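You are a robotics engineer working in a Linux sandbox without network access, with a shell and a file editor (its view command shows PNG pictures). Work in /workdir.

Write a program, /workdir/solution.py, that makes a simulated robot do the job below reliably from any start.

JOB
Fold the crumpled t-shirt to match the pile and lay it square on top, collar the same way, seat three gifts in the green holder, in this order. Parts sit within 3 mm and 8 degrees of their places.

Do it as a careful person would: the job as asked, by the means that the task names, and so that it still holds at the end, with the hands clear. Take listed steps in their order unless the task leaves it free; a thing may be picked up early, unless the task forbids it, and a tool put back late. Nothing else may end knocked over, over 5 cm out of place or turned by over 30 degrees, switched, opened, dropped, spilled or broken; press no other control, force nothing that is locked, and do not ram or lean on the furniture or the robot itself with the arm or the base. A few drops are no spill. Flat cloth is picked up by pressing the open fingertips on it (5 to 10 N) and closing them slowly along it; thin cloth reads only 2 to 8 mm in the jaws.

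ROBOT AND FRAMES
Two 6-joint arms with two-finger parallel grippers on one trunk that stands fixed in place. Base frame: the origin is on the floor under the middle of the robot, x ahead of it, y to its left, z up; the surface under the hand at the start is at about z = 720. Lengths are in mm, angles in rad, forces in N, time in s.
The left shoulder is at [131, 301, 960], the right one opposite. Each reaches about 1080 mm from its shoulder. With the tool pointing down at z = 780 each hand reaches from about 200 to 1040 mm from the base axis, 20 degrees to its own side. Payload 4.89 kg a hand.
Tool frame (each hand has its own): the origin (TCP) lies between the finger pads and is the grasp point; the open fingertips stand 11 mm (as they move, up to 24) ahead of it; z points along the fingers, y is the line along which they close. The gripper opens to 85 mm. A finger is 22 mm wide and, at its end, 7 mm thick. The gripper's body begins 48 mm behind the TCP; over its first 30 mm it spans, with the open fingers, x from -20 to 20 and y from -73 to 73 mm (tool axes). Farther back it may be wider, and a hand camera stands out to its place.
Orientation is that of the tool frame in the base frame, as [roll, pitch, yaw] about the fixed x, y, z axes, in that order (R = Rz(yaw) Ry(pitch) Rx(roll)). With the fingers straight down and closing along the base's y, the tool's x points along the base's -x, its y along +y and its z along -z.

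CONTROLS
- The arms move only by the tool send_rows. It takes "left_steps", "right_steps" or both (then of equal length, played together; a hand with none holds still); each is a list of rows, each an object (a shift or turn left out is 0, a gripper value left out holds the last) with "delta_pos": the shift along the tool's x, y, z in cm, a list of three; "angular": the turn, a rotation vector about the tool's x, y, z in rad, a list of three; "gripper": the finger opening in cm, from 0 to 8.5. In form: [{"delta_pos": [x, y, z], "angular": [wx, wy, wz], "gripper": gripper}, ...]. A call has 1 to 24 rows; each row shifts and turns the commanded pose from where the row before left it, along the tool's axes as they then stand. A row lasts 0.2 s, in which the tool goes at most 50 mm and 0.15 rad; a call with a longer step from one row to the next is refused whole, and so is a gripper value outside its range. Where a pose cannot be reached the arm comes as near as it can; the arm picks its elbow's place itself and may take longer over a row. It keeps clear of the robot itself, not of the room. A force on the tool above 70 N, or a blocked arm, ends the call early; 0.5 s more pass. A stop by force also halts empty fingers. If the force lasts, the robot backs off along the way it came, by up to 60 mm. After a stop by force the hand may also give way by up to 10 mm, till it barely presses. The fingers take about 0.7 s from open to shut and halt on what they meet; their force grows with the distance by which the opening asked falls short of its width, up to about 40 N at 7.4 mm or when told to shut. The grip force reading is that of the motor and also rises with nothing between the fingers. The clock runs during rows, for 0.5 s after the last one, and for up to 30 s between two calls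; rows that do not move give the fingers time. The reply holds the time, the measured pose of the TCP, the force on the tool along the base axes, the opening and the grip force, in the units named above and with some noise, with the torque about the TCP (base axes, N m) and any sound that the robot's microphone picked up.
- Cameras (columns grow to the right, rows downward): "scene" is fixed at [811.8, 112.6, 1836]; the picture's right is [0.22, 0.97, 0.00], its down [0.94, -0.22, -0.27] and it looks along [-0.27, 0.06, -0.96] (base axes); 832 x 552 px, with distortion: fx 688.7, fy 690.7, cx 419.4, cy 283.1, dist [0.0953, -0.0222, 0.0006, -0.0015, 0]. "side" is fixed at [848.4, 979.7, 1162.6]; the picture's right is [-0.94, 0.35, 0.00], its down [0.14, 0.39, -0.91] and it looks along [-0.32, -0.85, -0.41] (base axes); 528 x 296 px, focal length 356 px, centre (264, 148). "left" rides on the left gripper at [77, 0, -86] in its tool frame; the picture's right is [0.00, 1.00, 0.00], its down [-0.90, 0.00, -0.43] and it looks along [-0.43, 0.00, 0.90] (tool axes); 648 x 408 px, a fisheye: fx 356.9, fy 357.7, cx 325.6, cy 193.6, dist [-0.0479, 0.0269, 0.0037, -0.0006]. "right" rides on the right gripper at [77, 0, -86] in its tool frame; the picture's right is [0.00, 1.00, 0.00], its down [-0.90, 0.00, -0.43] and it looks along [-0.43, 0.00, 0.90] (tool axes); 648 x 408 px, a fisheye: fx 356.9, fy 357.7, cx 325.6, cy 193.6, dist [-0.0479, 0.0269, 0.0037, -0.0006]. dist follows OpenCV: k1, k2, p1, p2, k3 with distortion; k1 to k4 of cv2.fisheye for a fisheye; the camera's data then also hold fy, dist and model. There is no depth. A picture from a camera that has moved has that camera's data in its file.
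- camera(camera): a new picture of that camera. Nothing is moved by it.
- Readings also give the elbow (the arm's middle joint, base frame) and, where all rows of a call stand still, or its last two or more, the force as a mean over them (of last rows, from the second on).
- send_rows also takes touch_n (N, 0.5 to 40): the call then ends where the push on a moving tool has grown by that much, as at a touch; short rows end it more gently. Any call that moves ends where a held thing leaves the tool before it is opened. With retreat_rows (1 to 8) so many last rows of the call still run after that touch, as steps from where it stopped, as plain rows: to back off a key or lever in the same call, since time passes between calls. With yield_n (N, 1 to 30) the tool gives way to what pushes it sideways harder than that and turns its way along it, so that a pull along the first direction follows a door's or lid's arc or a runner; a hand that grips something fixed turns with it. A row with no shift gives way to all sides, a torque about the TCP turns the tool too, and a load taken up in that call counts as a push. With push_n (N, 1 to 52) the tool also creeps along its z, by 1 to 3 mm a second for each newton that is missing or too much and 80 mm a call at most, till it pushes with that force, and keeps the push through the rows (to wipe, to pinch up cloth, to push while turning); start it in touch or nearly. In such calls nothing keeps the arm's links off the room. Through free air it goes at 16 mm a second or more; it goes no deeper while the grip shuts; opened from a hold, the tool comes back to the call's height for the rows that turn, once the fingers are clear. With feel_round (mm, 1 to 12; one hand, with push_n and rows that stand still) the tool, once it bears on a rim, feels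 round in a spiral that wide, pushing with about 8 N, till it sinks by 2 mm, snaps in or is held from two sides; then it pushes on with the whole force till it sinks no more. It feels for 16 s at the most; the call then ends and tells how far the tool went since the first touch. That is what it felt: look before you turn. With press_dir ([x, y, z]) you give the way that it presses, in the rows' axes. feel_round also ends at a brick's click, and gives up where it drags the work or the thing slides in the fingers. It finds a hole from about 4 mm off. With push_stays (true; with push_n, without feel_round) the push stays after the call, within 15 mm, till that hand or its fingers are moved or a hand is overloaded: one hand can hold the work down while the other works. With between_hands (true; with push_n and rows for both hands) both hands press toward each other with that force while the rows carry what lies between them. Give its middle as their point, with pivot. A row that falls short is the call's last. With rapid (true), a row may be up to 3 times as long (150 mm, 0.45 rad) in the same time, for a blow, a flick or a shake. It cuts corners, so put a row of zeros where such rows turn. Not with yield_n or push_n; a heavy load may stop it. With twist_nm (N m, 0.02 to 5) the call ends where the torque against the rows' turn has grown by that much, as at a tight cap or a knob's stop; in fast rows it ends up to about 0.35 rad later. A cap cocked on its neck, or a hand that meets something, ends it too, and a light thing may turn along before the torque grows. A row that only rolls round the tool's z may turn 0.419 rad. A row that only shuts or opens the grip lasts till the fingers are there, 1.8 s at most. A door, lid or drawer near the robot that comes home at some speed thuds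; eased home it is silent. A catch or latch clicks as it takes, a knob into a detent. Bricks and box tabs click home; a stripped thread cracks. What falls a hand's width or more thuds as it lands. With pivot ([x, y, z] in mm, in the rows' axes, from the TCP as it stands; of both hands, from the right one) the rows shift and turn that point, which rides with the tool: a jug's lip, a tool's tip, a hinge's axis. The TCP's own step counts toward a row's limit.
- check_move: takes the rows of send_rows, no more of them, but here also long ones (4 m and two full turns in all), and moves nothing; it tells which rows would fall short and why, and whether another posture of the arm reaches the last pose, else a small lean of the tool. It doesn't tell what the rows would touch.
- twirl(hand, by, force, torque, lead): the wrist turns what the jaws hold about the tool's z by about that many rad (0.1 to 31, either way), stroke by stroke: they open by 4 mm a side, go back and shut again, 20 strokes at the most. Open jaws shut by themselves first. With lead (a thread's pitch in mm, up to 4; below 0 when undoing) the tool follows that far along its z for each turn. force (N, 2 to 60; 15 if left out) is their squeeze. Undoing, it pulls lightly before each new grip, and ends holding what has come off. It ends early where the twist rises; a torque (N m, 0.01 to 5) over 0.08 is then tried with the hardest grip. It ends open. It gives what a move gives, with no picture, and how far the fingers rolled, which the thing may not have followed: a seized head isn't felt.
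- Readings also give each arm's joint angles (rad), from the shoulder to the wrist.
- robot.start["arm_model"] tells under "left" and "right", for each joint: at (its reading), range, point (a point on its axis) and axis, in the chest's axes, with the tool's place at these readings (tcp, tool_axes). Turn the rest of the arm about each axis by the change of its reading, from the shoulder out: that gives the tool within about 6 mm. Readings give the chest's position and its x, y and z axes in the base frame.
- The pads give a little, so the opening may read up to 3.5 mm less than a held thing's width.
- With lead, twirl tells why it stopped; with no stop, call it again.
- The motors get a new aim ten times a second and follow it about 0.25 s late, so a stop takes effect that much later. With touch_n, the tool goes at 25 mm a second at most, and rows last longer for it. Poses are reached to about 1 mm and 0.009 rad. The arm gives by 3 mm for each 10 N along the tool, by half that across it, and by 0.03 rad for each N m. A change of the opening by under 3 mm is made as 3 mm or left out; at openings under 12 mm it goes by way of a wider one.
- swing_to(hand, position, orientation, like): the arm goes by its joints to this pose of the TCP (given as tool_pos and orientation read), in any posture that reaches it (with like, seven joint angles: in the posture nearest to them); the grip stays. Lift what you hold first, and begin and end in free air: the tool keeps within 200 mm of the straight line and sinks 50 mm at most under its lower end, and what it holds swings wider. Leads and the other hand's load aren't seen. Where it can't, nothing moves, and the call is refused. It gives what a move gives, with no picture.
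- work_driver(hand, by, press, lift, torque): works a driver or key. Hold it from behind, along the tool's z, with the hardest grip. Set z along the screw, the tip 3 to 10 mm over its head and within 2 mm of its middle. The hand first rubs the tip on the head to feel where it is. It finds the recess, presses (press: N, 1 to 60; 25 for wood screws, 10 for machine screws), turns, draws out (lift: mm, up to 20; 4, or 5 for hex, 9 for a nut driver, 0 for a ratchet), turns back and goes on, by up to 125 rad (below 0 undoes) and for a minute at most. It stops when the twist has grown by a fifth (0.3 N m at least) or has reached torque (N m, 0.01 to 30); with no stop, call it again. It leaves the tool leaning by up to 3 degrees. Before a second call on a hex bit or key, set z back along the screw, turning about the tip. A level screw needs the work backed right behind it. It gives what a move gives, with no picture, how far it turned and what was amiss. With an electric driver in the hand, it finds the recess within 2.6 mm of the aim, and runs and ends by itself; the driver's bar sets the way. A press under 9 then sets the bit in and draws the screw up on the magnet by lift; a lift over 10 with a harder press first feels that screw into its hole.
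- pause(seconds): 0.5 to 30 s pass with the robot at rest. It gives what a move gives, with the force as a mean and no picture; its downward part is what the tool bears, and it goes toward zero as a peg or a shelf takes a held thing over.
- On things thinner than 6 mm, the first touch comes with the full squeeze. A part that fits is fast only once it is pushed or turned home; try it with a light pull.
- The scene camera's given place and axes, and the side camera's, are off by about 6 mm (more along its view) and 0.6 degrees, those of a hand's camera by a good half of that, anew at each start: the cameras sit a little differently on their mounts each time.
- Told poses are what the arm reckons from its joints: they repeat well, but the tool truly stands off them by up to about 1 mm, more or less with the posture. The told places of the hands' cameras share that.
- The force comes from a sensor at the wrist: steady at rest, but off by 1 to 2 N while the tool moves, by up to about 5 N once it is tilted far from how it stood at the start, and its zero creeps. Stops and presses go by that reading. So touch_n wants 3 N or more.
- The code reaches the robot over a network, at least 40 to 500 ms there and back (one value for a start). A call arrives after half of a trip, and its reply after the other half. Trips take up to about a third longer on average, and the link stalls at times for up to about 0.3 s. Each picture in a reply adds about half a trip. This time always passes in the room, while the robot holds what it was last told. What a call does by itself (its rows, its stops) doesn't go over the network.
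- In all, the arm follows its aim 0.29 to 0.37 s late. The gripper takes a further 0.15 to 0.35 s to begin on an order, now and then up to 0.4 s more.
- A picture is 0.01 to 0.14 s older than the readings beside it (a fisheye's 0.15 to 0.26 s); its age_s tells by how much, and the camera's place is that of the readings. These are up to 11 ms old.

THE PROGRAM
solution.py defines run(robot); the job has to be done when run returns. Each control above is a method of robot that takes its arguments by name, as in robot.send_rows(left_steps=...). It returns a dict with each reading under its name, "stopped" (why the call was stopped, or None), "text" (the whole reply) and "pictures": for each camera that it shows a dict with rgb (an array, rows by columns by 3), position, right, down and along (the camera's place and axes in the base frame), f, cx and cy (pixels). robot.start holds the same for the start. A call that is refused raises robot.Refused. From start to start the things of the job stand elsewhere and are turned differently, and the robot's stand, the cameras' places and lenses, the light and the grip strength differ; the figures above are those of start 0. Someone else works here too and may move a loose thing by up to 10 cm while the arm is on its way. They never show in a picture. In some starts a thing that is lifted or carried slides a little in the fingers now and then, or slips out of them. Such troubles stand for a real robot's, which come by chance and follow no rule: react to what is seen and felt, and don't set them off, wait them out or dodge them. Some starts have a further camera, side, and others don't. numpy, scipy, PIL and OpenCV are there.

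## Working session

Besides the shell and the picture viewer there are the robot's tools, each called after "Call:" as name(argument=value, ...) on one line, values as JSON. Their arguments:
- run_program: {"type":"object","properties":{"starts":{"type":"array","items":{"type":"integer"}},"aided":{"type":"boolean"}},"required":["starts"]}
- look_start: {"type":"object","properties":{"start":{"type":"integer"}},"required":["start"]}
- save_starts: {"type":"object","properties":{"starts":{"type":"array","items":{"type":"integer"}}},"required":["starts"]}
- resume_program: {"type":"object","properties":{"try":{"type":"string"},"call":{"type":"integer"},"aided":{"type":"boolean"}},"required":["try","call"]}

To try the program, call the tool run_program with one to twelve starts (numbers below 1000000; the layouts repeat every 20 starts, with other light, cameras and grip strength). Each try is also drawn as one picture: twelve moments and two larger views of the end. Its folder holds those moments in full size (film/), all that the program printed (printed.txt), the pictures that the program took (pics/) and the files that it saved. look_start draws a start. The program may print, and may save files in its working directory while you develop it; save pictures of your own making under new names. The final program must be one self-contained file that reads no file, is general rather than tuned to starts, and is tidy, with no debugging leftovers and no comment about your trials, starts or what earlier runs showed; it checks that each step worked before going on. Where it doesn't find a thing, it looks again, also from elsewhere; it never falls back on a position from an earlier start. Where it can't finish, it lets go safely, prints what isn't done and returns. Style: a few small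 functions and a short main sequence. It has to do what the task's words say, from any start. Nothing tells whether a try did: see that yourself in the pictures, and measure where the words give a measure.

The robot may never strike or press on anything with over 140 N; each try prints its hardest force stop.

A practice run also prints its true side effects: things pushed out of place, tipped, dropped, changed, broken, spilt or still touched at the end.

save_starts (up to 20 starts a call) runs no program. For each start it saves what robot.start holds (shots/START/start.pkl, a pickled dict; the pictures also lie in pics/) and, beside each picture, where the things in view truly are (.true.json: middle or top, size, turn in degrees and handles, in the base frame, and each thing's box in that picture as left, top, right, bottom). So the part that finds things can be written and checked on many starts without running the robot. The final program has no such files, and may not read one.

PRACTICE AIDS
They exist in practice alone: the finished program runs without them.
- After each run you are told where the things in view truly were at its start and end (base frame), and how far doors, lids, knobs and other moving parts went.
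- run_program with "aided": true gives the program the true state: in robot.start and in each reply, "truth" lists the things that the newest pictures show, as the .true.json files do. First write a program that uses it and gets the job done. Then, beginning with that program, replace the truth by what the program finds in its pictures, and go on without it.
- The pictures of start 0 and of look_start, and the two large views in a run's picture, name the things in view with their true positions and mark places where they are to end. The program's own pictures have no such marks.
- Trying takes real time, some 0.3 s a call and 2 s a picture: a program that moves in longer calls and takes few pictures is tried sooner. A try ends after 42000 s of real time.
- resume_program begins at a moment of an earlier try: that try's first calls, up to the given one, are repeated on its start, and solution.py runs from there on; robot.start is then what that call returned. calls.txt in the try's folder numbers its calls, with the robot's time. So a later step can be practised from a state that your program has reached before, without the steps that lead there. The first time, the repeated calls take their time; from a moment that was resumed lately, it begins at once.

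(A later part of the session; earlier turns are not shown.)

Call:
run_program(starts=[0,1,2,3,4,5,10,14,15,16,17,18], aided=true)

```text
start 0: the program ran to its end; ended at 20 s after 12 calls; force stops 0; side effects: bc tee is still touched; picture: runs/004_start0/film.png
truly, at the start (base frame, mm): yellow t-shirt middle [757.0, 106.0, 742.0], its own corners (two of the hem, then the upper outer ends) [[706.0, 83.0, 723.0], [761.0, 112.0, 722.0], [790.0, 44.0, 721.0], [713.0, 221.0, 721.0]], the middle of its top edge [802.0, 141.0, 722.0], 22% lying open; toothbrush case middle [598.0, 380.0, 739.0], turned 86.0 degrees; toothpaste middle [723.0, 502.0, 742.0], turned 99.0 degrees; sticker roll middle [590.0, -320.0, 738.0], turned 52.0 degrees; t-shirt board middle [771.0, -233.0, 724.0], turned -90.0 degrees; folded yellow t-shirt middle [819.0, -236.0, 759.0], turned -89.0 degrees; gift board middle [740.0, 472.0, 724.0], turned -90.0 degrees; folded yellow t-shirt middle [817.0, -233.0, 738.0], turned -91.0 degrees
truly, at the end (base frame, mm): yellow t-shirt middle [788.0, 174.0, 756.0], its own corners (two of the hem, then the upper outer ends) [[799.0, 116.0, 759.0], [831.0, 22.0, 722.0], [781.0, 14.0, 721.0], [728.0, 311.0, 799.0]], the middle of its top edge [779.0, 129.0, 770.0], 25% lying open; toothbrush case middle [598.0, 380.0, 739.0], turned 86.0 degrees; toothpaste middle [723.0, 502.0, 742.0], turned 99.0 degrees; sticker roll middle [590.0, -320.0, 738.0], turned 52.0 degrees; gift board middle [740.0, 472.0, 724.0], turned -90.0 degrees; gift holder middle [820.0, 472.0, 735.0], turned -90.0 degrees; folded yellow t-shirt middle [819.0, -236.0, 759.0], turned -89.0 degrees; t-shirt board middle [771.0, -233.0,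 724.0], turned -90.0 degrees; folded yellow t-shirt middle [817.0, -233.0, 738.0], turned -91.0 degrees
layout 0 Fri Jan  1 03:27:12 2027
#1 send_rows T3 clk 3.6  L[669 149 790] F[-0.1, -0.1, -0.2] w35.6 R[556 -375 1050] F[1.6, -4.2, -1.8] w85.3 | 706 83 723 | 761 112 722 | 790 44 721 | 713 221 721 | n 802 141 722 o0.22 top785
#2 send_rows T24 clk 5.0  L[669 149 750] F[0.1, -0.2, 0.2] w35.6 | 706 83 723 | 761 112 722 | 790 44 721 | 713 221 721 | n 803 141 722 o0.22 top785
#3 send_rows T103 clk 7.2  L[669 149 747] F[-1.7, 0.1, 8.5] w1.9 | 706 83 723 | 761 112 722 | 790 44 721 | 713 221 721 | n 803 141 722 o0.22 top785
#4 send_rows T210 clk 11.0  L[707 108 1436] F[-0.2, -1.0, 0.7] w1.9 | 711 47 1163 | 772 58 1010 | 741 110 1002 | 680 63 1355 | n 690 42 1185 o0.12 top1433
#5 pause T241 clk 12.6  | 770 53 1163 | 780 132 1009 | 728 110 1002 | 667 70 1363 | n 762 31 1186 o0.12 top1433
#6 camera T245 clk None  | 768 53 1163 | 782 132 1010 | 730 113 1003 | 667 70 1363 | n 759 32 1186 o0.12 top1433
#7 camera T249 clk None  | 762 53 1162 | 786 131 1010 | 732 117 1003 | 667 72 1363 | n 751 32 1185 o0.12 top1433
L 437.0
#8 send_rows T303 clk 16.1  L[756 6 1174] F[0.1, -0.9, 1.0] w1.9 R[654 -144 1050] F[-0.6, -0.4, 0.4] w85.3 | 805 -51 899 | 837 13 746 | 783 7 740 | 716 -31 1100 | n 795 -72 922 o0.12 top1170
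#9 send_rows T367 clk 19.7  L[755 307 886] F[-0.4, -1.2, 2.0] w1.9 | 799 116 759 | 831 22 722 | 781 14 721 | 725 308 799 | n 779 129 770 o0.25 top883
#10 camera T371 clk None  | 799 116 759 | 831 22 722 | 781 14 721 | 726 310 799 | n 779 129 770 o0.25 top883
#11 camera T375 clk None  | 799 116 759 | 831 22 722 | 781 14 721 | 728 312 798 | n 779 129 770 o0.25 top883
#12 camera T379 clk None  | 799 116 759 | 831 22 722 | 781 14 721 | 727 310 799 | n 779 129 770 o0.25 top883
Fri Jan  1 03:33:30 2027

start 1: the program ran to its end; ended at 20 s after 12 calls; force stops 0; side effects: bc tee is still touched; picture: runs/004_start1/film.png
truly, at the start (base frame, mm): yellow t-shirt middle [657.0, -94.0, 742.0], its own corners (two of the hem, then the upper outer ends) [[606.0, -117.0, 723.0], [661.0, -88.0, 722.0], [690.0, -156.0, 721.0], [613.0, 21.0, 721.0]], the middle of its top edge [702.0, -59.0, 722.0], 22% lying open; toothbrush case middle [494.0, 244.0, 739.0], turned -91.0 degrees; toothpaste middle [588.0, 321.0, 742.0], turned 13.0 degrees; sticker roll middle [489.0, -342.0, 741.0], turned -156.0 degrees; gift board middle [640.0, 272.0, 724.0], turned -90.0 degrees; gift holder middle [720.0, 272.0, 735.0], turned -90.0 degrees
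truly, at the end (base frame, mm): yellow t-shirt middle [738.0, -125.0, 769.0], its own corners (two of the hem, then the upper outer ends) [[746.0, -131.0, 726.0], [564.0, -58.0, 722.0], [651.0, -146.0, 721.0], [860.0, -106.0, 953.0]], the middle of its top edge [849.0, -111.0, 731.0], 32% lying open; toothbrush case middle [494.0, 244.0, 739.0], turned -91.0 degrees; toothpaste middle [588.0, 321.0, 742.0], turned 13.0 degrees; sticker roll middle [489.0, -342.0, 741.0], turned -156.0 degrees; folded yellow t-shirt middle [694.0, -422.0, 759.0], turned -85.0 degrees; folded yellow t-shirt middle [695.0, -416.0, 738.0], turned -87.0 degrees; t-shirt board middle [646.0, -423.0, 724.0], turned -86.0 degrees; gift holder middle [720.0, 272.0, 735.0], turned -90.0 degrees
layout 1 Fri Jan  1 03:27:07 2027
#1 send_rows T3 clk 3.6  L[605 21 790] F[-0.1, 0.2, 0.2] w25.6 R[455 -574 1050] F[0.3, -1.3, 1.5] w85.1 | 606 -117 723 | 661 -88 722 | 690 -156 721 | 613 21 721 | n 702 -59 722 o0.22 top785
#2 send_rows T38 clk 4.9  L[605 23 750] F[-0.1, 0.3, 0.9] w25.6 | 606 -117 723 | 661 -88 722 | 690 -156 721 | 613 21 721 | n 702 -59 722 o0.22 top785
#3 send_rows T120 clk 7.2  L[605 23 747] F[-0.4, 0.7, 6.7] w1.6 | 606 -117 723 | 661 -88 722 | 690 -156 721 | 615 19 720 | n 703 -59 722 o0.22 top785
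#4 send_rows T213 clk 10.9  L[604 -94 1437] F[0.1, -0.1, -1.9] w1.6 | 644 -155 1075 | 627 -91 921 | 686 -166 964 | 627 -106 1422 | n 668 -66 1191 o0.13 top1436
#5 pause T238 clk 12.5  | 650 -143 1074 | 618 -67 921 | 695 -146 962 | 627 -106 1422 | n 662 -56 1192 o0.13 top1436
#6 camera T242 clk None  | 650 -142 1074 | 617 -66 921 | 694 -145 962 | 627 -106 1422 | n 662 -56 1192 o0.14 top1436
#7 camera T244 clk None  | 649 -142 1074 | 614 -66 921 | 693 -145 962 | 627 -106 1422 | n 661 -56 1192 o0.14 top1436
L 519.0
#8 send_rows T288 clk 15.6  L[536 -94 1256] F[0.0, -0.1, -1.3] w1.6 R[556 -344 1050] F[0.0, -0.2, -0.4] w85.1 | 572 -146 894 | 537 -72 742 | 614 -151 781 | 559 -106 1242 | n 590 -59 1011 o0.14 top1256
#9 send_rows T338 clk 19.2  L[838 -95 968] F[-0.2, 0.0, -1.3] w1.6 | 746 -131 726 | 564 -58 722 | 651 -146 721 | 860 -107 954 | n 849 -110 731 o0.32 top968
#10 camera T340 clk None  | 746 -131 726 | 564 -58 722 | 651 -146 721 | 860 -106 953 | n 848 -111 730 o0.32 top967
#11 camera T343 clk None  | 746 -131 726 | 564 -58 722 | 651 -146 721 | 860 -106 953 | n 848 -110 730 o0.32 top967
#12 camera T346 clk None  | 746 -131 726 | 564 -58 722 | 651 -146 721 | 860 -106 953 | n 849 -110 730 o0.32 top967
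Fri Jan  1 03:32:53 2027

start 2: the program ran to its end; ended at 24 s after 12 calls; force stops 0; side effects: bc tee is still touched; picture: runs/004_start2/film.png
truly, at the start (base frame, mm): yellow t-shirt middle [707.0, -45.0, 742.0], its own corners (two of the hem, then the upper outer ends) [[656.0, -68.0, 723.0], [711.0, -39.0, 722.0], [740.0, -106.0, 721.0], [663.0, 71.0, 721.0]], the middle of its top edge [752.0, -9.0, 722.0], 22% lying open; toothbrush case middle [580.0, 322.0, 739.0], turned -90.0 degrees; toothpaste middle [513.0, 248.0, 734.0], turned -99.0 degrees; sticker roll middle [540.0, -294.0, 741.0], turned -86.0 degrees; folded yellow t-shirt middle [765.0, -328.0, 759.0], turned -77.0 degrees; gift board middle [690.0, 322.0, 724.0], turned -90.0 degrees; folded yellow t-shirt middle [764.0, -318.0, 738.0], turned -80.0 degrees; t-shirt board middle [718.0, -334.0, 724.0], turned -78.0 degrees; gift holder middle [770.0, 322.0, 735.0], turned -90.0 degrees
truly, at the end (base frame, mm): yellow t-shirt middle [711.0, -58.0, 758.0], its own corners (two of the hem, then the upper outer ends) [[686.0, -72.0, 721.0], [914.0, -75.0, 722.0], [871.0, -38.0, 721.0], [529.0, -75.0, 784.0]], the middle of its top edge [672.0, -51.0, 721.0], 29% lying open; toothbrush case middle [580.0, 322.0, 739.0], turned -90.0 degrees; toothpaste middle [513.0, 248.0, 734.0], turned -99.0 degrees; sticker roll middle [540.0, -294.0, 741.0], turned -86.0 degrees; folded yellow t-shirt middle [765.0, -328.0, 759.0], turned -77.0 degrees; t-shirt board middle [718.0, -334.0, 724.0], turned -78.0 degrees; folded yellow t-shirt middle [764.0, -318.0, 738.0], turned -80.0 degrees; gift board middle [690.0, 322.0, 724.0], turned -90.0 degrees
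layout 2 Fri Jan  1 03:28:04 2027
#1 send_rows T3 clk 3.9  L[618 -2 790] F[0.0, 0.0, 0.0] w35.6 R[505 -526 1050] F[-0.2, 0.4, 0.5] w85.3 | 656 -68 723 | 711 -39 722 | 740 -106 721 | 663 71 721 | n 752 -9 722 o0.22 top785
#2 send_rows T15 clk 5.3  L[620 -1 750] F[-0.2, -0.2, -0.1] w35.6 | 656 -68 723 | 711 -39 722 | 739 -106 721 | 663 71 721 | n 753 -9 722 o0.22 top785
#3 send_rows T89 clk 7.8  L[620 -1 747] F[-1.5, 0.8, 9.6] w2.0 | 656 -68 723 | 711 -39 722 | 739 -106 721 | 664 71 721 | n 753 -9 722 o0.22 top785
#4 send_rows T191 clk 11.9  L[656 -43 1436] F[-1.2, -0.2, -1.0] w2.0 | 631 -92 1163 | 721 -93 1009 | 692 -36 1002 | 625 -82 1353 | n 633 -102 1183 o0.12 top1432
#5 pause T227 clk 13.8  | 637 -96 1162 | 742 -74 1008 | 693 -35 1002 | 623 -78 1352 | n 639 -106 1183 o0.13 top1432
#6 camera T234 clk None  | 632 -92 1162 | 737 -81 1008 | 692 -36 1002 | 623 -76 1352 | n 634 -102 1183 o0.13 top1432
#7 camera T244 clk None  | 636 -97 1162 | 741 -76 1008 | 692 -37 1002 | 623 -78 1352 | n 638 -107 1184 o0.12 top1432
L 438.0
#8 send_rows T296 clk 18.2  L[835 -45 1176] F[-1.3, -0.2, -0.3] w2.0 R[605 -295 1051] F[-0.1, 0.3, -0.1] w85.3 | 824 -103 902 | 939 -68 751 | 885 -38 743 | 802 -80 1092 | n 826 -113 924 o0.13 top1172
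#9 send_rows T349 clk 22.0  L[535 -44 884] F[-1.8, 0.0, 0.1] w2.0 | 686 -72 721 | 914 -75 722 | 871 -38 721 | 532 -76 784 | n 672 -51 721 o0.29 top880
#10 camera T356 clk None  | 686 -72 721 | 914 -75 722 | 871 -38 721 | 529 -74 784 | n 672 -51 721 o0.29 top880
#11 camera T365 clk None  | 686 -72 721 | 914 -75 722 | 871 -38 721 | 529 -75 784 | n 672 -51 721 o0.29 top880
#12 camera T372 clk None  | 686 -72 721 | 914 -75 722 | 871 -38 721 | 529 -75 784 | n 672 -51 721 o0.29 top880
Fri Jan  1 03:34:16 2027

start 3: the program ran to its end; ended at 27 s after 12 calls; force stops 0; side effects: bc tee is still touched; picture: runs/004_start3/film.png
truly, at the start (base frame, mm): yellow t-shirt middle [707.0, 6.0, 742.0], its own corners (two of the hem, then the upper outer ends) [[656.0, -17.0, 723.0], [711.0, 12.0, 722.0], [740.0, -56.0, 721.0], [663.0, 121.0, 721.0]], the middle of its top edge [752.0, 41.0, 722.0], 22% lying open; toothbrush case middle [520.0, 326.0, 736.0], turned -109.0 degrees; toothpaste middle [645.0, 372.0, 742.0], turned -90.0 degrees; sticker roll middle [603.0, -353.0, 741.0], turned 119.0 degrees; gift board middle [690.0, 372.0, 724.0], turned -90.0 degrees; gift holder middle [770.0, 372.0, 735.0], turned -90.0 degrees; t-shirt board middle [765.0, -289.0, 724.0], turned -89.0 degrees; folded yellow t-shirt middle [813.0, -292.0, 759.0], turned -88.0 degrees; folded yellow t-shirt middle [811.0, -288.0, 738.0], turned -91.0 degrees
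truly, at the end (base frame, mm): yellow t-shirt middle [720.0, 58.0, 770.0], its own corners (two of the hem, then the upper outer ends) [[712.0, -17.0, 747.0], [755.0, -66.0, 722.0], [745.0, -128.0, 721.0], [726.0, 193.0, 955.0]], the middle of its top edge [773.0, 119.0, 745.0], 27% lying open; toothbrush case middle [520.0, 326.0, 736.0], turned -109.0 degrees; toothpaste middle [645.0, 372.0, 742.0], turned -90.0 degrees; sticker roll middle [603.0, -353.0, 741.0], turned 119.0 degrees; gift holder middle [770.0, 372.0, 735.0], turned -90.0 degrees; gift board middle [690.0, 372.0, 724.0], turned -90.0 degrees; folded yellow t-shirt middle [813.0, -292.0, 759.0], turned -88.0 degrees; t-shirt board middle [765.0, -289.0, 724.0], turned -89.0 degrees; folded yellow t-shirt middle [811.0, -288.0, 738.0], turned -91.0 degrees
layout 3 Fri Jan  1 03:27:14 2027
#1 send_rows T4 clk 4.7  L[655 122 791] F[0.8, -0.2, 0.6] w25.6 R[506 -474 1050] F[-1.2, 1.1, -1.3] w85.3 | 656 -17 723 | 711 12 722 | 740 -56 721 | 663 121 721 | n 752 41 722 o0.22 top785
#2 send_rows T65 clk 7.4  L[656 122 750] F[0.0, 0.9, 0.4] w25.6 | 656 -17 723 | 711 12 722 | 740 -56 721 | 663 121 721 | n 753 41 722 o0.22 top785
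#3 send_rows T149 clk 10.1  L[656 122 746] F[0.2, -1.1, 6.3] w1.7 | 656 -17 723 | 711 12 722 | 740 -56 721 | 664 118 720 | n 753 41 722 o0.22 top785
#4 send_rows T248 clk 14.3  L[656 6 1438] F[0.3, 0.0, -2.0] w1.7 | 703 -42 1070 | 683 10 919 | 722 -78 962 | 678 -5 1421 | n 725 19 1186 o0.15 top1435
#5 pause T279 clk 16.3  | 668 -41 1071 | 691 39 919 | 695 -68 959 | 678 -5 1421 | n 737 11 1189 o0.14 top1434
#6 camera T286 clk None  | 664 -44 1071 | 696 30 918 | 687 -74 960 | 678 -5 1421 | n 738 4 1188 o0.14 top1434
#7 camera T295 clk None  | 664 -40 1071 | 700 34 918 | 687 -70 959 | 678 -5 1421 | n 740 2 1189 o0.14 top1434
L 522.0
#8 send_rows T332 clk 21.0  L[705 -94 1259] F[-0.4, -0.4, -0.9] w1.7 R[604 -244 1050] F[0.4, 0.0, 0.4] w85.3 | 712 -149 893 | 757 -85 739 | 735 -184 782 | 726 -106 1243 | n 792 -109 1011 o0.14 top1256
#9 send_rows T379 clk 24.9  L[704 206 971] F[-0.3, 0.1, -0.9] w1.7 | 712 -17 747 | 755 -66 722 | 745 -128 721 | 726 194 955 | n 774 119 745 o0.27 top968
#10 camera T385 clk None  | 712 -17 747 | 755 -66 722 | 745 -128 721 | 726 193 955 | n 773 119 745 o0.27 top968
#11 camera T394 clk None  | 712 -17 747 | 755 -66 722 | 745 -128 721 | 726 193 955 | n 773 119 745 o0.27 top968
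#12 camera T404 clk None  | 712 -17 747 | 755 -66 722 | 745 -128 721 | 726 193 955 | n 773 119 745 o0.27 top968
Fri Jan  1 03:33:58 2027

start 4: the program ran to its end; ended at 22 s after 12 calls; force stops 0; side effects: bc tee is still touched; picture: runs/004_start4/film.png
truly, at the start (base frame, mm): yellow t-shirt middle [757.0, 6.0, 742.0], its own corners (two of the hem, then the upper outer ends) [[706.0, -17.0, 723.0], [761.0, 12.0, 722.0], [790.0, -56.0, 721.0], [713.0, 121.0, 721.0]], the middle of its top edge [802.0, 41.0, 722.0], 22% lying open; toothbrush case middle [595.0, 351.0, 739.0], turned -89.0 degrees; toothpaste middle [684.0, 381.0, 742.0], turned 78.0 degrees; sticker roll middle [570.0, -279.0, 739.0], turned 18.0 degrees; gift board middle [740.0, 372.0, 724.0], turned -90.0 degrees; gift holder middle [820.0, 372.0, 735.0], turned -90.0 degrees; t-shirt board middle [758.0, -326.0, 724.0], turned -81.0 degrees; folded yellow t-shirt middle [806.0, -322.0, 759.0], turned -80.0 degrees; folded yellow t-shirt middle [805.0, -312.0, 738.0], turned -83.0 degrees
truly, at the end (base frame, mm): yellow t-shirt middle [828.0, 20.0, 757.0], its own corners (two of the hem, then the upper outer ends) [[880.0, -33.0, 721.0], [735.0, 12.0, 721.0], [655.0, 17.0, 721.0], [925.0, -34.0, 791.0]], the middle of its top edge [862.0, -61.0, 728.0], 27% lying open; toothbrush case middle [595.0, 351.0, 739.0], turned -89.0 degrees; toothpaste middle [684.0, 381.0, 742.0], turned 78.0 degrees; sticker roll middle [570.0, -279.0, 739.0], turned 18.0 degrees; folded yellow t-shirt middle [806.0, -322.0, 759.0], turned -80.0 degrees; t-shirt board middle [758.0, -326.0, 724.0], turned -81.0 degrees; folded yellow t-shirt middle [805.0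, -312.0, 738.0], turned -83.0 degrees; gift holder middle [820.0, 372.0, 735.0], turned -90.0 degrees; gift board middle [740.0, 372.0, 724.0], turned -90.0 degrees
layout 4 Fri Jan  1 03:28:00 2027
#1 send_rows T4 clk 3.8  L[668 50 790] F[0.3, 0.1, -0.4] w35.5 R[555 -474 1051] F[1.4, 0.0, 2.8] w85.0 | 706 -17 723 | 761 12 722 | 790 -56 721 | 713 121 721 | n 802 41 722 o0.22 top785
#2 send_rows T15 clk 5.0  L[670 49 750] F[0.4, 0.3, 0.5] w35.5 | 706 -17 723 | 761 12 722 | 790 -56 721 | 713 121 721 | n 803 41 722 o0.22 top785
#3 send_rows T84 clk 7.4  L[670 48 746] F[-0.9, 1.1, 8.2] w2.3 | 706 -17 723 | 761 12 722 | 790 -56 721 | 714 121 721 | n 803 41 722 o0.22 top785
#4 send_rows T189 clk 11.4  L[708 7 1437] F[1.1, 0.2, -0.2] w2.3 | 741 -67 1167 | 785 -15 1012 | 730 14 1005 | 683 -46 1357 | n 727 -79 1190 o0.13 top1433
#5 pause T222 clk 13.1  | 758 -57 1165 | 787 17 1011 | 733 19 1005 | 677 -41 1357 | n 746 -74 1188 o0.13 top1434
#6 camera T228 clk None  | 752 -57 1164 | 789 13 1011 | 735 20 1005 | 678 -40 1357 | n 739 -72 1188 o0.12 top1434
#7 camera T234 clk None  | 749 -60 1165 | 788 5 1011 | 735 16 1005 | 677 -38 1357 | n 736 -75 1188 o0.12 top1434
L 435.0
#8 send_rows T292 clk 17.6  L[635 8 1172] F[1.0, 0.0, -0.1] w2.3 R[654 -245 1050] F[0.0, -0.6, 0.1] w85.0 | 690 -56 901 | 711 26 747 | 658 17 740 | 605 -41 1093 | n 679 -72 924 o0.12 top1169
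#9 send_rows T345 clk 21.2  L[934 6 883] F[0.9, 0.3, 0.9] w2.3 | 880 -33 721 | 735 12 721 | 655 17 721 | 919 -35 794 | n 862 -61 728 o0.27 top881
#10 camera T350 clk None  | 880 -33 721 | 735 12 721 | 655 17 721 | 922 -34 792 | n 862 -61 728 o0.27 top880
#11 camera T356 clk None  | 880 -33 721 | 735 12 721 | 655 17 721 | 923 -34 792 | n 862 -61 728 o0.27 top880
#12 camera T362 clk None  | 880 -33 721 | 735 12 721 | 655 17 721 | 925 -34 791 | n 862 -61 728 o0.27 top880
Fri Jan  1 03:34:02 2027

start 5: the program ran to its end; ended at 19 s after 12 calls; force stops 0; side effects: bc tee is still touched; picture: runs/004_start5/film.png
truly, at the start (base frame, mm): yellow t-shirt middle [657.0, 106.0, 742.0], its own corners (two of the hem, then the upper outer ends) [[606.0, 83.0, 723.0], [661.0, 112.0, 722.0], [690.0, 44.0, 721.0], [613.0, 221.0, 721.0]], the middle of its top edge [702.0, 141.0, 722.0], 22% lying open; toothbrush case middle [476.0, 464.0, 737.0], turned -117.0 degrees; toothpaste middle [595.0, 472.0, 742.0], turned -90.0 degrees; sticker roll middle [602.0, -194.0, 741.0], turned 124.0 degrees; gift board middle [640.0, 472.0, 724.0], turned -90.0 degrees; t-shirt board middle [753.0, -223.0, 724.0], turned -89.0 degrees; folded yellow t-shirt middle [801.0, -226.0, 759.0], turned -88.0 degrees; folded yellow t-shirt middle [799.0, -222.0, 738.0], turned -90.0 degrees; gift holder middle [720.0, 472.0, 735.0], turned -90.0 degrees
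truly, at the end (base frame, mm): yellow t-shirt middle [637.0, 95.0, 770.0], its own corners (two of the hem, then the upper outer ends) [[659.0, 64.0, 735.0], [807.0, 130.0, 722.0], [769.0, 19.0, 722.0], [508.0, 93.0, 954.0]], the middle of its top edge [611.0, 137.0, 761.0], 27% lying open; toothbrush case middle [476.0, 464.0, 737.0], turned -117.0 degrees; toothpaste middle [595.0, 472.0, 742.0], turned -90.0 degrees; sticker roll middle [602.0, -194.0, 741.0], turned 124.0 degrees; t-shirt board middle [753.0, -223.0, 724.0], turned -89.0 degrees; folded yellow t-shirt middle [801.0, -226.0, 759.0], turned -88.0 degrees; folded yellow t-shirt middle [799.0, -222.0, 738.0], turned -90.0 degrees
layout 5 Fri Jan  1 03:28:04 2027
#1 send_rows T3 clk 3.6  L[605 221 791] F[-0.3, 0.0, 0.0] w25.9 R[456 -375 1051] F[1.7, 0.6, -2.6] w85.3 | 606 83 723 | 661 112 722 | 690 44 721 | 613 221 721 | n 702 141 722 o0.22 top785
#2 send_rows T19 clk 4.9  L[605 222 750] F[0.1, -0.2, 0.5] w25.9 | 606 83 723 | 661 112 722 | 690 44 721 | 613 221 721 | n 702 141 722 o0.22 top785
#3 send_rows T85 clk 7.0  L[605 222 746] F[-0.7, -0.2, 6.0] w1.4 | 606 83 723 | 661 112 722 | 690 44 721 | 614 218 720 | n 703 141 722 o0.22 top785
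#4 send_rows T172 clk 10.8  L[604 104 1437] F[0.2, -1.1, -1.1] w1.4 | 631 45 1071 | 634 106 918 | 667 29 960 | 625 93 1422 | n 679 128 1189 o0.14 top1434
#5 pause T195 clk 12.3  | 618 55 1070 | 643 133 918 | 642 29 959 | 625 93 1422 | n 693 109 1190 o0.14 top1434
#6 camera T198 clk None  | 617 56 1070 | 643 134 918 | 642 30 959 | 625 93 1422 | n 693 110 1190 o0.15 top1434
#7 camera T200 clk None  | 617 57 1070 | 643 136 918 | 641 32 959 | 625 93 1422 | n 692 110 1190 o0.15 top1434
L 522.0
#8 send_rows T242 clk 15.5  L[786 105 1260] F[-0.3, -1.2, -0.5] w1.4 R[554 -144 1050] F[0.2, 0.3, 0.2] w85.3 | 810 56 892 | 848 135 741 | 841 27 783 | 808 94 1244 | n 883 108 1015 o0.14 top1257
#9 send_rows T289 clk 19.0  L[486 105 969] F[0.3, -0.9, 0.1] w1.4 | 659 64 735 | 807 130 722 | 769 19 722 | 508 93 954 | n 611 137 761 o0.27 top967
#10 camera T292 clk None  | 659 64 735 | 807 130 722 | 769 19 722 | 508 93 954 | n 611 137 761 o0.27 top967
#11 camera T294 clk None  | 659 64 735 | 807 130 722 | 769 19 722 | 508 93 954 | n 611 137 761 o0.27 top967
#12 camera T296 clk None  | 659 64 735 | 807 130 722 | 769 19 722 | 508 93 954 | n 611 137 761 o0.27 top967
Fri Jan  1 03:33:00 2027

start 10: the program ran to its end; ended at 21 s after 12 calls; force stops 0; side effects: bc tee is still touched; picture: runs/004_start10/film.png
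truly, at the start (base frame, mm): yellow t-shirt middle [707.0, 105.0, 742.0], its own corners (two of the hem, then the upper outer ends) [[656.0, 82.0, 723.0], [711.0, 111.0, 722.0], [740.0, 44.0, 721.0], [663.0, 221.0, 721.0]], the middle of its top edge [753.0, 141.0, 722.0], 22% lying open; toothbrush case middle [580.0, 472.0, 739.0], turned -90.0 degrees; toothpaste middle [645.0, 472.0, 742.0], turned -90.0 degrees; sticker roll middle [550.0, -320.0, 739.0], turned 128.0 degrees; gift board middle [690.0, 472.0, 724.0], turned -90.0 degrees; gift holder middle [770.0, 472.0, 735.0], turned -90.0 degrees
truly, at the end (base frame, mm): yellow t-shirt middle [784.0, 117.0, 758.0], its own corners (two of the hem, then the upper outer ends) [[821.0, 49.0, 725.0], [686.0, 102.0, 721.0], [608.0, 114.0, 721.0], [875.0, 61.0, 794.0]], the middle of its top edge [815.0, 43.0, 725.0], 26% lying open; toothbrush case middle [580.0, 472.0, 739.0], turned -90.0 degrees; toothpaste middle [645.0, 472.0, 742.0], turned -90.0 degrees; sticker roll middle [550.0, -320.0, 739.0], turned 128.0 degrees; folded yellow t-shirt middle [779.0, -245.0, 759.0], turned -91.0 degrees; t-shirt board middle [731.0, -240.0, 724.0], turned -92.0 degrees; folded yellow t-shirt middle [777.0, -244.0, 738.0], turned -94.0 degrees; gift holder middle [770.0, 472.0, 735.0], turned -90.0 degrees; gift board middle [690.0, 472.0, 724.0], turned -90.0 degrees
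layout 10 Fri Jan  1 03:28:01 2027
#1 send_rows T3 clk 3.5  L[620 148 790] F[-0.4, 0.3, -0.9] w36.0 R[506 -375 1051] F[0.4, 0.0, -0.9] w85.2 | 656 82 723 | 711 111 722 | 740 44 721 | 663 221 721 | n 753 141 722 o0.22 top785
#2 send_rows T14 clk 4.7  L[618 148 750] F[-0.7, -0.2, -0.9] w36.0 | 656 82 723 | 711 111 722 | 740 44 721 | 663 221 721 | n 753 141 722 o0.22 top785
#3 send_rows T80 clk 6.8  L[619 148 746] F[-2.2, 0.0, 8.5] w2.0 | 656 82 723 | 711 111 722 | 740 44 721 | 663 221 721 | n 753 141 722 o0.22 top785
#4 send_rows T183 clk 10.6  L[654 104 1437] F[0.0, -0.5, -2.1] w2.0 | 679 28 1166 | 729 84 1013 | 680 113 1006 | 628 56 1356 | n 675 23 1189 o0.12 top1434
#5 pause T216 clk 12.2  | 695 29 1165 | 733 112 1011 | 680 110 1005 | 624 59 1356 | n 691 24 1188 o0.12 top1434
#6 camera T220 clk None  | 692 31 1165 | 734 111 1012 | 681 113 1005 | 624 60 1355 | n 688 25 1187 o0.12 top1434
#7 camera T224 clk None  | 688 32 1164 | 735 110 1012 | 682 116 1005 | 624 62 1355 | n 684 27 1187 o0.12 top1434
L 435.0
#8 send_rows T284 clk 16.4  L[585 104 1172] F[-0.1, -0.2, -2.4] w2.0 R[605 -146 1050] F[0.2, 0.5, 0.3] w85.2 | 629 32 901 | 662 121 747 | 609 113 741 | 557 57 1091 | n 626 27 923 o0.12 top1170
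#9 send_rows T337 clk 19.9  L[886 104 884] F[-0.1, -1.2, -2.3] w2.0 | 821 49 725 | 686 102 721 | 608 114 721 | 874 61 794 | n 815 43 725 o0.26 top882
#10 camera T340 clk None  | 821 49 725 | 686 102 721 | 608 114 721 | 875 61 793 | n 815 42 725 o0.26 top882
#11 camera T345 clk None  | 821 49 725 | 686 102 721 | 608 114 721 | 874 61 794 | n 815 43 725 o0.26 top882
#12 camera T348 clk None  | 821 49 725 | 686 102 721 | 608 114 721 | 874 61 794 | n 815 43 725 o0.26 top882
Fri Jan  1 03:33:50 2027

start 14: the program ran to its end; ended at 21 s after 12 calls; force stops 0; side effects: bc tee is still touched; picture: runs/004_start14/film.png
truly, at the start (base frame, mm): yellow t-shirt middle [707.0, 105.0, 742.0], its own corners (two of the hem, then the upper outer ends) [[656.0, 82.0, 723.0], [711.0, 111.0, 722.0], [740.0, 44.0, 721.0], [663.0, 221.0, 721.0]], the middle of its top edge [753.0, 141.0, 722.0], 22% lying open; toothbrush case middle [541.0, 488.0, 739.0], turned 134.0 degrees; toothpaste middle [645.0, 472.0, 742.0], turned -90.0 degrees; sticker roll middle [596.0, -223.0, 741.0], turned 21.0 degrees; gift board middle [690.0, 472.0, 724.0], turned -90.0 degrees; t-shirt board middle [759.0, -152.0, 724.0], turned -92.0 degrees; folded yellow t-shirt middle [806.0, -157.0, 759.0], turned -91.0 degrees; folded yellow t-shirt middle [805.0, -155.0, 738.0], turned -94.0 degrees; gift holder middle [770.0, 472.0, 735.0], turned -90.0 degrees
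truly, at the end (base frame, mm): yellow t-shirt middle [716.0, 102.0, 761.0], its own corners (two of the hem, then the upper outer ends) [[695.0, 40.0, 729.0], [901.0, 119.0, 722.0], [857.0, 104.0, 721.0], [533.0, 75.0, 781.0]], the middle of its top edge [689.0, 66.0, 722.0], 25% lying open; toothbrush case middle [541.0, 488.0, 739.0], turned 134.0 degrees; toothpaste middle [645.0, 472.0, 742.0], turned -90.0 degrees; sticker roll middle [596.0, -223.0, 741.0], turned 21.0 degrees; folded yellow t-shirt middle [806.0, -157.0, 759.0], turned -91.0 degrees; t-shirt board middle [759.0, -152.0, 724.0], turned -92.0 degrees; folded yellow t-shirt middle [805.0, -155.0, 738.0], turned -94.0 degrees; gift board middle [690.0, 472.0, 724.0], turned -90.0 degrees
layout 14 Fri Jan  1 03:27:13 2027
#1 send_rows T3 clk 3.6  L[620 149 790] F[-0.2, -0.1, -0.2] w35.7 R[505 -375 1050] F[0.5, 2.5, 2.4] w85.1 | 656 82 723 | 711 111 722 | 740 44 721 | 663 221 721 | n 753 141 722 o0.22 top785
#2 send_rows T27 clk 5.1  L[619 148 750] F[-0.1, -0.5, 0.1] w35.7 | 656 82 723 | 711 111 722 | 740 44 721 | 663 221 721 | n 753 141 722 o0.22 top785
#3 send_rows T110 clk 7.3  L[620 148 747] F[-1.5, 0.4, 7.3] w1.9 | 656 82 723 | 711 111 722 | 740 44 721 | 663 221 721 | n 753 141 722 o0.22 top785
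#4 send_rows T223 clk 11.3  L[652 103 1437] F[1.0, 0.3, -2.5] w1.9 | 691 31 1167 | 737 98 1013 | 679 95 1007 | 627 55 1356 | n 674 19 1190 o0.12 top1434
#5 pause T255 clk 13.0  | 691 39 1165 | 740 107 1013 | 683 108 1006 | 623 64 1354 | n 673 25 1188 o0.12 top1434
#6 camera T261 clk None  | 690 40 1165 | 738 104 1012 | 682 109 1006 | 623 64 1354 | n 672 25 1188 o0.12 top1434
#7 camera T265 clk None  | 691 40 1165 | 737 102 1012 | 681 106 1006 | 623 63 1354 | n 674 25 1188 o0.12 top1434
L 434.0
#8 send_rows T319 clk 16.7  L[836 106 1171] F[1.0, 0.1, -2.0] w1.9 R[605 -145 1051] F[-0.3, -0.5, 0.2] w85.1 | 886 39 900 | 925 121 747 | 870 110 740 | 809 63 1087 | n 867 26 922 o0.12 top1168
#9 send_rows T376 clk 20.3  L[535 104 882] F[0.8, 0.3, -2.0] w1.9 | 695 40 729 | 901 119 722 | 857 104 721 | 537 71 781 | n 689 66 722 o0.25 top880
#10 camera T379 clk None  | 695 40 729 | 901 119 722 | 857 104 721 | 531 75 782 | n 689 66 722 o0.25 top880
#11 camera T383 clk None  | 695 40 729 | 901 119 722 | 857 104 721 | 535 73 781 | n 689 66 722 o0.25 top880
#12 camera T387 clk None  | 695 40 729 | 901 119 722 | 857 104 721 | 531 76 782 | n 689 66 722 o0.25 top880
Fri Jan  1 03:33:40 2027

start 15: the program ran to its end; ended at 24 s after 12 calls; force stops 0; side effects: bc tee is still touched; picture: runs/004_start15/film.png
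truly, at the start (base frame, mm): yellow t-shirt middle [757.0, 5.0, 742.0], its own corners (two of the hem, then the upper outer ends) [[706.0, -18.0, 723.0], [761.0, 11.0, 722.0], [790.0, -56.0, 721.0], [713.0, 121.0, 721.0]], the middle of its top edge [803.0, 41.0, 722.0], 22% lying open; toothbrush case middle [602.0, 399.0, 739.0], turned -139.0 degrees; toothpaste middle [695.0, 372.0, 742.0], turned -90.0 degrees; sticker roll middle [608.0, -427.0, 741.0], turned -153.0 degrees; folded yellow t-shirt middle [803.0, -317.0, 759.0], turned -82.0 degrees; t-shirt board middle [755.0, -320.0, 724.0], turned -83.0 degrees; folded yellow t-shirt middle [803.0, -309.0, 738.0], turned -85.0 degrees; gift board middle [740.0, 372.0, 724.0], turned -90.0 degrees; gift holder middle [820.0, 372.0, 735.0], turned -90.0 degrees
truly, at the end (base frame, mm): yellow t-shirt middle [767.0, 58.0, 770.0], its own corners (two of the hem, then the upper outer ends) [[782.0, -6.0, 731.0], [786.0, -66.0, 722.0], [809.0, -115.0, 721.0], [777.0, 192.0, 952.0]], the middle of its top edge [785.0, 120.0, 735.0], 27% lying open; toothbrush case middle [602.0, 399.0, 739.0], turned -139.0 degrees; toothpaste middle [695.0, 372.0, 742.0], turned -90.0 degrees; sticker roll middle [608.0, -427.0, 741.0], turned -153.0 degrees; gift holder middle [820.0, 372.0, 735.0], turned -90.0 degrees; gift board middle [740.0, 372.0, 724.0], turned -90.0 degrees; folded yellow t-shirt middle [803.0, -317.0, 759.0], turned -82.0 degrees; t-shirt board middle [755.0, -320.0, 724.0], turned -83.0 degrees; folded yellow t-shirt middle [803.0, -309.0, 738.0], turned -85.0 degrees
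layout 15 Fri Jan  1 03:28:04 2027
#1 send_rows T3 clk 3.8  L[705 121 790] F[-0.5, -0.1, 0.8] w26.0 R[556 -475 1050] F[0.5, 2.4, -3.6] w85.2 | 706 -18 723 | 761 11 722 | 790 -56 721 | 713 121 721 | n 803 41 722 o0.22 top785
#2 send_rows T18 clk 5.3  L[705 121 750] F[-0.2, 0.6, 0.5] w26.0 | 706 -18 723 | 761 11 722 | 790 -56 721 | 713 121 721 | n 802 41 722 o0.22 top785
#3 send_rows T92 clk 7.7  L[706 121 746] F[-1.3, 0.0, 7.4] w1.6 | 706 -18 723 | 761 11 722 | 789 -56 721 | 713 118 720 | n 803 41 722 o0.22 top785
#4 send_rows T207 clk 11.6  L[704 3 1437] F[-0.6, 0.8, -0.2] w1.6 | 729 -60 1071 | 735 -1 917 | 760 -79 961 | 726 -8 1421 | n 787 21 1190 o0.14 top1434
#5 pause T234 clk 13.5  | 724 -44 1070 | 728 42 918 | 757 -64 959 | 726 -8 1420 | n 789 26 1191 o0.14 top1434
#6 camera T240 clk None  | 723 -48 1070 | 723 33 917 | 757 -68 959 | 726 -9 1420 | n 786 26 1190 o0.14 top1434
#7 camera T247 clk None  | 723 -48 1070 | 728 34 917 | 757 -69 959 | 726 -9 1420 | n 789 24 1191 o0.14 top1434
L 523.0
#8 send_rows T289 clk 18.7  L[755 -96 1261] F[-1.7, 0.4, -0.6] w1.6 R[655 -246 1050] F[0.7, -1.3, 0.2] w85.2 | 765 -138 894 | 776 -50 742 | 800 -161 782 | 776 -107 1244 | n 839 -74 1015 o0.14 top1258
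#9 send_rows T333 clk 22.5  L[755 204 969] F[-1.0, 0.2, 0.2] w1.6 | 782 -6 731 | 786 -66 722 | 809 -115 721 | 777 192 953 | n 785 120 735 o0.27 top967
#10 camera T338 clk None  | 782 -6 731 | 786 -66 722 | 809 -115 721 | 777 192 952 | n 785 120 735 o0.27 top966
#11 camera T346 clk None  | 782 -6 731 | 786 -66 722 | 809 -115 721 | 777 192 952 | n 785 120 735 o0.27 top966
#12 camera T353 clk None  | 782 -6 731 | 786 -66 722 | 809 -115 721 | 777 192 952 | n 785 120 735 o0.27 top966
Fri Jan  1 03:33:57 2027

start 16: the program ran to its end; ended at 26 s after 12 calls; force stops 0; side effects: bc tee is still touched; picture: runs/004_start16/film.png
truly, at the start (base frame, mm): yellow t-shirt middle [657.0, -95.0, 742.0], its own corners (two of the hem, then the upper outer ends) [[606.0, -118.0, 723.0], [661.0, -89.0, 722.0], [689.0, -156.0, 721.0], [613.0, 21.0, 721.0]], the middle of its top edge [702.0, -59.0, 722.0], 22% lying open; toothbrush case middle [514.0, 253.0, 739.0], turned 89.0 degrees; toothpaste middle [596.0, 303.0, 742.0], turned 116.0 degrees; sticker roll middle [502.0, -349.0, 741.0], turned 119.0 degrees; gift board middle [640.0, 272.0, 724.0], turned -90.0 degrees; gift holder middle [720.0, 272.0, 735.0], turned -90.0 degrees; folded yellow t-shirt middle [713.0, -445.0, 759.0], turned -88.0 degrees; folded yellow t-shirt middle [712.0, -441.0, 738.0], turned -90.0 degrees; t-shirt board middle [665.0, -443.0, 724.0], turned -89.0 degrees
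truly, at the end (base frame, mm): yellow t-shirt middle [745.0, -123.0, 753.0], its own corners (two of the hem, then the upper outer ends) [[692.0, -106.0, 760.0], [587.0, -155.0, 722.0], [585.0, -111.0, 721.0], [798.0, -85.0, 799.0]], the middle of its top edge [708.0, -91.0, 779.0], 26% lying open; toothbrush case middle [514.0, 253.0, 739.0], turned 89.0 degrees; toothpaste middle [596.0, 303.0, 742.0], turned 116.0 degrees; sticker roll middle [502.0, -349.0, 741.0], turned 119.0 degrees; folded yellow t-shirt middle [713.0, -445.0, 759.0], turned -88.0 degrees; t-shirt board middle [665.0, -443.0, 724.0], turned -89.0 degrees; folded yellow t-shirt middle [712.0, -441.0, 738.0], turned -90.0 degrees; cassette set-up board middle [910.0, -90.0, 525.0], turned -90.0 degrees; gift holder middle [720.0, 272.0, 735.0], turned -90.0 degrees; gift board middle [640.0, 272.0, 724.0], turned -90.0 degrees
layout 16 Fri Jan  1 03:28:01 2027
#1 send_rows T4 clk 4.5  L[568 -51 791] F[-0.3, 0.3, -0.7] w35.6 R[455 -573 1050] F[-0.3, 1.5, -3.1] w85.3 | 606 -118 723 | 661 -89 722 | 689 -156 721 | 613 21 721 | n 702 -59 722 o0.22 top785
#2 send_rows T34 clk 6.9  L[569 -53 750] F[-0.3, 0.0, 0.3] w35.6 | 606 -118 723 | 661 -89 722 | 689 -156 721 | 613 21 721 | n 702 -59 722 o0.22 top785
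#3 send_rows T98 clk 9.2  L[570 -53 747] F[-1.2, 0.6, 6.4] w2.0 | 606 -118 723 | 661 -89 722 | 689 -156 721 | 613 21 721 | n 702 -59 722 o0.22 top785
#4 send_rows T196 clk 13.2  L[607 -92 1437] F[-0.2, -0.2, -1.5] w2.0 | 588 -102 1166 | 627 -153 1015 | 654 -115 1007 | 577 -91 1349 | n 574 -92 1187 o0.12 top1434
#5 pause T234 clk 15.1  | 587 -118 1166 | 649 -154 1014 | 653 -109 1008 | 574 -101 1351 | n 572 -111 1188 o0.11 top1434
#6 camera T240 clk None  | 587 -116 1166 | 646 -155 1014 | 653 -110 1008 | 575 -100 1351 | n 572 -109 1188 o0.11 top1434
#7 camera T249 clk None  | 587 -117 1166 | 647 -157 1015 | 653 -111 1008 | 575 -100 1351 | n 572 -110 1188 o0.11 top1434
L 432.0
#8 send_rows T310 clk 20.2  L[536 -96 1169] F[-1.1, -0.7, 0.0] w2.0 R[554 -346 1049] F[-0.1, -0.2, -0.1] w85.3 | 516 -122 899 | 581 -160 747 | 583 -114 740 | 504 -104 1083 | n 501 -115 920 o0.12 top1167
#9 send_rows T369 clk 23.9  L[835 -93 878] F[-0.2, -0.1, -0.3] w2.0 | 691 -107 762 | 587 -155 722 | 585 -111 721 | 799 -85 799 | n 707 -91 780 o0.26 top876
#10 camera T377 clk None  | 692 -106 760 | 587 -155 722 | 585 -111 721 | 798 -85 799 | n 708 -91 779 o0.26 top876
#11 camera T387 clk None  | 692 -106 760 | 587 -155 722 | 585 -111 721 | 798 -85 799 | n 708 -91 779 o0.26 top876
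#12 camera T397 clk None  | 692 -106 760 | 587 -155 722 | 585 -111 721 | 798 -85 799 | n 708 -91 779 o0.26 top876
Fri Jan  1 03:34:38 2027

start 17: the program ran to its end; ended at 25 s after 12 calls; force stops 0; side effects: bc tee is still touched; picture: runs/004_start17/film.png
truly, at the start (base frame, mm): yellow t-shirt middle [657.0, -95.0, 742.0], its own corners (two of the hem, then the upper outer ends) [[606.0, -118.0, 723.0], [661.0, -89.0, 722.0], [689.0, -156.0, 721.0], [613.0, 21.0, 721.0]], the middle of its top edge [702.0, -59.0, 722.0], 22% lying open; toothbrush case middle [530.0, 272.0, 739.0], turned -90.0 degrees; toothpaste middle [595.0, 272.0, 742.0], turned -90.0 degrees; sticker roll middle [563.0, -315.0, 737.0], turned -159.0 degrees; gift board middle [640.0, 272.0, 724.0], turned -90.0 degrees; gift holder middle [720.0, 272.0, 735.0], turned -90.0 degrees
truly, at the end (base frame, mm): yellow t-shirt middle [646.0, -115.0, 771.0], its own corners (two of the hem, then the upper outer ends) [[717.0, -136.0, 752.0], [770.0, -73.0, 722.0], [834.0, -134.0, 724.0], [507.0, -107.0, 950.0]], the middle of its top edge [603.0, -55.0, 747.0], 25% lying open; toothbrush case middle [530.0, 272.0, 739.0], turned -90.0 degrees; toothpaste middle [595.0, 272.0, 742.0], turned -90.0 degrees; sticker roll middle [563.0, -315.0, 737.0], turned -159.0 degrees; folded yellow t-shirt middle [757.0, -454.0, 759.0], turned -93.0 degrees; t-shirt board middle [709.0, -448.0, 724.0], turned -94.0 degrees; folded yellow t-shirt middle [755.0, -453.0, 738.0], turned -95.0 degrees
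layout 17 Fri Jan  1 03:27:12 2027
#1 send_rows T3 clk 3.7  L[605 21 791] F[-0.5, -0.2, 0.2] w26.0 R[455 -575 1050] F[-0.7, -0.7, -0.5] w85.2 | 606 -118 723 | 661 -89 722 | 689 -156 721 | 613 21 721 | n 702 -59 722 o0.22 top785
#2 send_rows T45 clk 5.4  L[605 21 750] F[-0.3, -0.2, 0.7] w26.0 | 606 -118 723 | 661 -89 722 | 689 -156 721 | 613 20 721 | n 702 -59 722 o0.22 top785
#3 send_rows T126 clk 7.9  L[605 21 747] F[-1.0, -0.2, 6.2] w1.6 | 606 -118 723 | 661 -88 722 | 689 -156 721 | 613 17 720 | n 703 -59 722 o0.22 top785
#4 send_rows T226 clk 12.4  L[605 -98 1437] F[0.7, -1.0, -1.5] w1.6 | 679 -135 1076 | 601 -75 921 | 710 -126 962 | 626 -110 1421 | n 638 -57 1190 o0.14 top1434
#5 pause T252 clk 14.3  | 674 -144 1076 | 601 -89 920 | 703 -139 961 | 626 -110 1421 | n 639 -61 1189 o0.13 top1434
#6 camera T258 clk None  | 675 -146 1076 | 601 -89 920 | 704 -141 962 | 626 -110 1421 | n 639 -63 1189 o0.14 top1434
#7 camera T266 clk None  | 679 -139 1076 | 603 -82 921 | 709 -132 962 | 626 -110 1421 | n 639 -59 1190 o0.13 top1434
L 519.0
#8 send_rows T306 clk 19.0  L[785 -95 1255] F[0.4, -0.9, -1.2] w1.6 R[555 -345 1051] F[-0.1, 0.3, -0.4] w85.2 | 874 -139 896 | 806 -88 738 | 911 -130 784 | 807 -107 1239 | n 827 -59 1008 o0.14 top1253
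#9 send_rows T357 clk 23.1  L[485 -95 966] F[1.2, -1.0, -1.0] w1.6 | 717 -136 752 | 770 -73 722 | 834 -134 724 | 507 -107 950 | n 603 -55 747 o0.25 top963
#10 camera T364 clk None  | 717 -136 752 | 770 -73 722 | 834 -134 724 | 506 -107 950 | n 603 -55 747 o0.25 top964
#11 camera T372 clk None  | 717 -136 752 | 770 -73 722 | 834 -134 724 | 507 -107 950 | n 603 -55 747 o0.25 top964
#12 camera T379 clk None  | 717 -136 752 | 770 -73 722 | 834 -134 724 | 507 -107 950 | n 603 -55 747 o0.25 top964
Fri Jan  1 03:33:32 2027

start 18: the program ran to its end; ended at 25 s after 12 calls; force stops 0; side effects: bc tee is still touched; picture: runs/004_start18/film.png
truly, at the start (base frame, mm): yellow t-shirt middle [757.0, 55.0, 742.0], its own corners (two of the hem, then the upper outer ends) [[706.0, 32.0, 723.0], [761.0, 61.0, 722.0], [790.0, -6.0, 721.0], [713.0, 171.0, 721.0]], the middle of its top edge [803.0, 91.0, 722.0], 22% lying open; toothbrush case middle [574.0, 349.0, 736.0], turned -102.0 degrees; toothpaste middle [695.0, 422.0, 742.0], turned -90.0 degrees; sticker roll middle [621.0, -225.0, 741.0], turned 163.0 degrees; gift board middle [740.0, 422.0, 724.0], turned -90.0 degrees; gift holder middle [820.0, 422.0, 735.0], turned -90.0 degrees; t-shirt board middle [779.0, -285.0, 724.0], turned -85.0 degrees; folded yellow t-shirt middle [827.0, -284.0, 759.0], turned -83.0 degrees
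truly, at the end (base frame, mm): yellow t-shirt middle [796.0, 122.0, 756.0], its own corners (two of the hem, then the upper outer ends) [[781.0, 56.0, 754.0], [833.0, -37.0, 722.0], [781.0, -36.0, 722.0], [727.0, 256.0, 793.0]], the middle of its top edge [756.0, 76.0, 775.0], 26% lying open; toothbrush case middle [574.0, 349.0, 736.0], turned -102.0 degrees; toothpaste middle [695.0, 422.0, 742.0], turned -90.0 degrees; sticker roll middle [621.0, -225.0, 741.0], turned 163.0 degrees; gift board middle [740.0, 422.0, 724.0], turned -90.0 degrees; gift holder middle [820.0, 422.0, 735.0], turned -90.0 degrees; folded yellow t-shirt middle [827.0, -284.0, 759.0], turned -83.0 degrees; t-shirt board middle [779.0, -285.0, 724.0], turned -85.0 degrees; folded yellow t-shirt middle [827.0, -276.0, 738.0], turned -86.0 degrees
layout 18 Fri Jan  1 03:27:14 2027
#1 send_rows T5 clk 4.6  L[668 99 790] F[0.2, 0.4, -0.3] w36.0 R[555 -424 1049] F[0.1, -0.6, 1.2] w85.2 | 706 32 723 | 761 61 722 | 790 -6 721 | 713 171 721 | n 803 91 722 o0.22 top785
#2 send_rows T58 clk 6.9  L[669 98 749] F[0.3, 0.1, 0.1] w36.0 | 706 32 723 | 761 61 722 | 790 -6 721 | 713 171 721 | n 803 91 722 o0.22 top785
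#3 send_rows T131 clk 9.2  L[670 97 747] F[-1.3, 0.7, 8.5] w1.9 | 706 32 723 | 761 61 722 | 790 -6 721 | 713 170 721 | n 803 91 722 o0.22 top785
#4 send_rows T233 clk 13.1  L[706 54 1436] F[-0.4, 1.1, -1.7] w1.9 | 700 -1 1164 | 768 -4 1012 | 747 51 1004 | 677 18 1353 | n 682 -3 1186 o0.12 top1433
#5 pause T269 clk 14.8  | 746 -9 1162 | 790 59 1009 | 733 63 1003 | 670 13 1361 | n 734 -24 1185 o0.12 top1433
#6 camera T276 clk None  | 747 -6 1161 | 791 58 1009 | 734 64 1003 | 671 12 1361 | n 736 -22 1184 o0.12 top1433
#7 camera T284 clk None  | 746 -9 1162 | 790 53 1009 | 734 61 1003 | 670 13 1361 | n 734 -24 1185 o0.12 top1433
L 437.0
#8 send_rows T344 clk 19.6  L[756 -45 1175] F[-0.9, 1.1, -1.8] w1.9 R[655 -196 1050] F[0.4, 0.2, 0.0] w85.2 | 798 -107 901 | 842 -47 748 | 785 -40 742 | 720 -86 1100 | n 787 -123 924 o0.12 top1172
#9 send_rows T399 clk 23.4  L[754 254 882] F[-0.2, 1.0, -1.4] w1.9 | 781 56 754 | 833 -37 722 | 781 -36 722 | 730 259 793 | n 756 76 775 o0.26 top880
#10 camera T405 clk None  | 781 56 754 | 833 -37 722 | 781 -36 722 | 725 250 793 | n 756 76 775 o0.26 top879
#11 camera T411 clk None  | 782 56 754 | 833 -37 722 | 781 -36 722 | 728 258 793 | n 756 76 775 o0.26 top880
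#12 camera T417 clk None  | 781 56 754 | 833 -37 722 | 781 -36 722 | 726 254 793 | n 756 76 775 o0.26 top880
Fri Jan  1 03:34:11 2027
```

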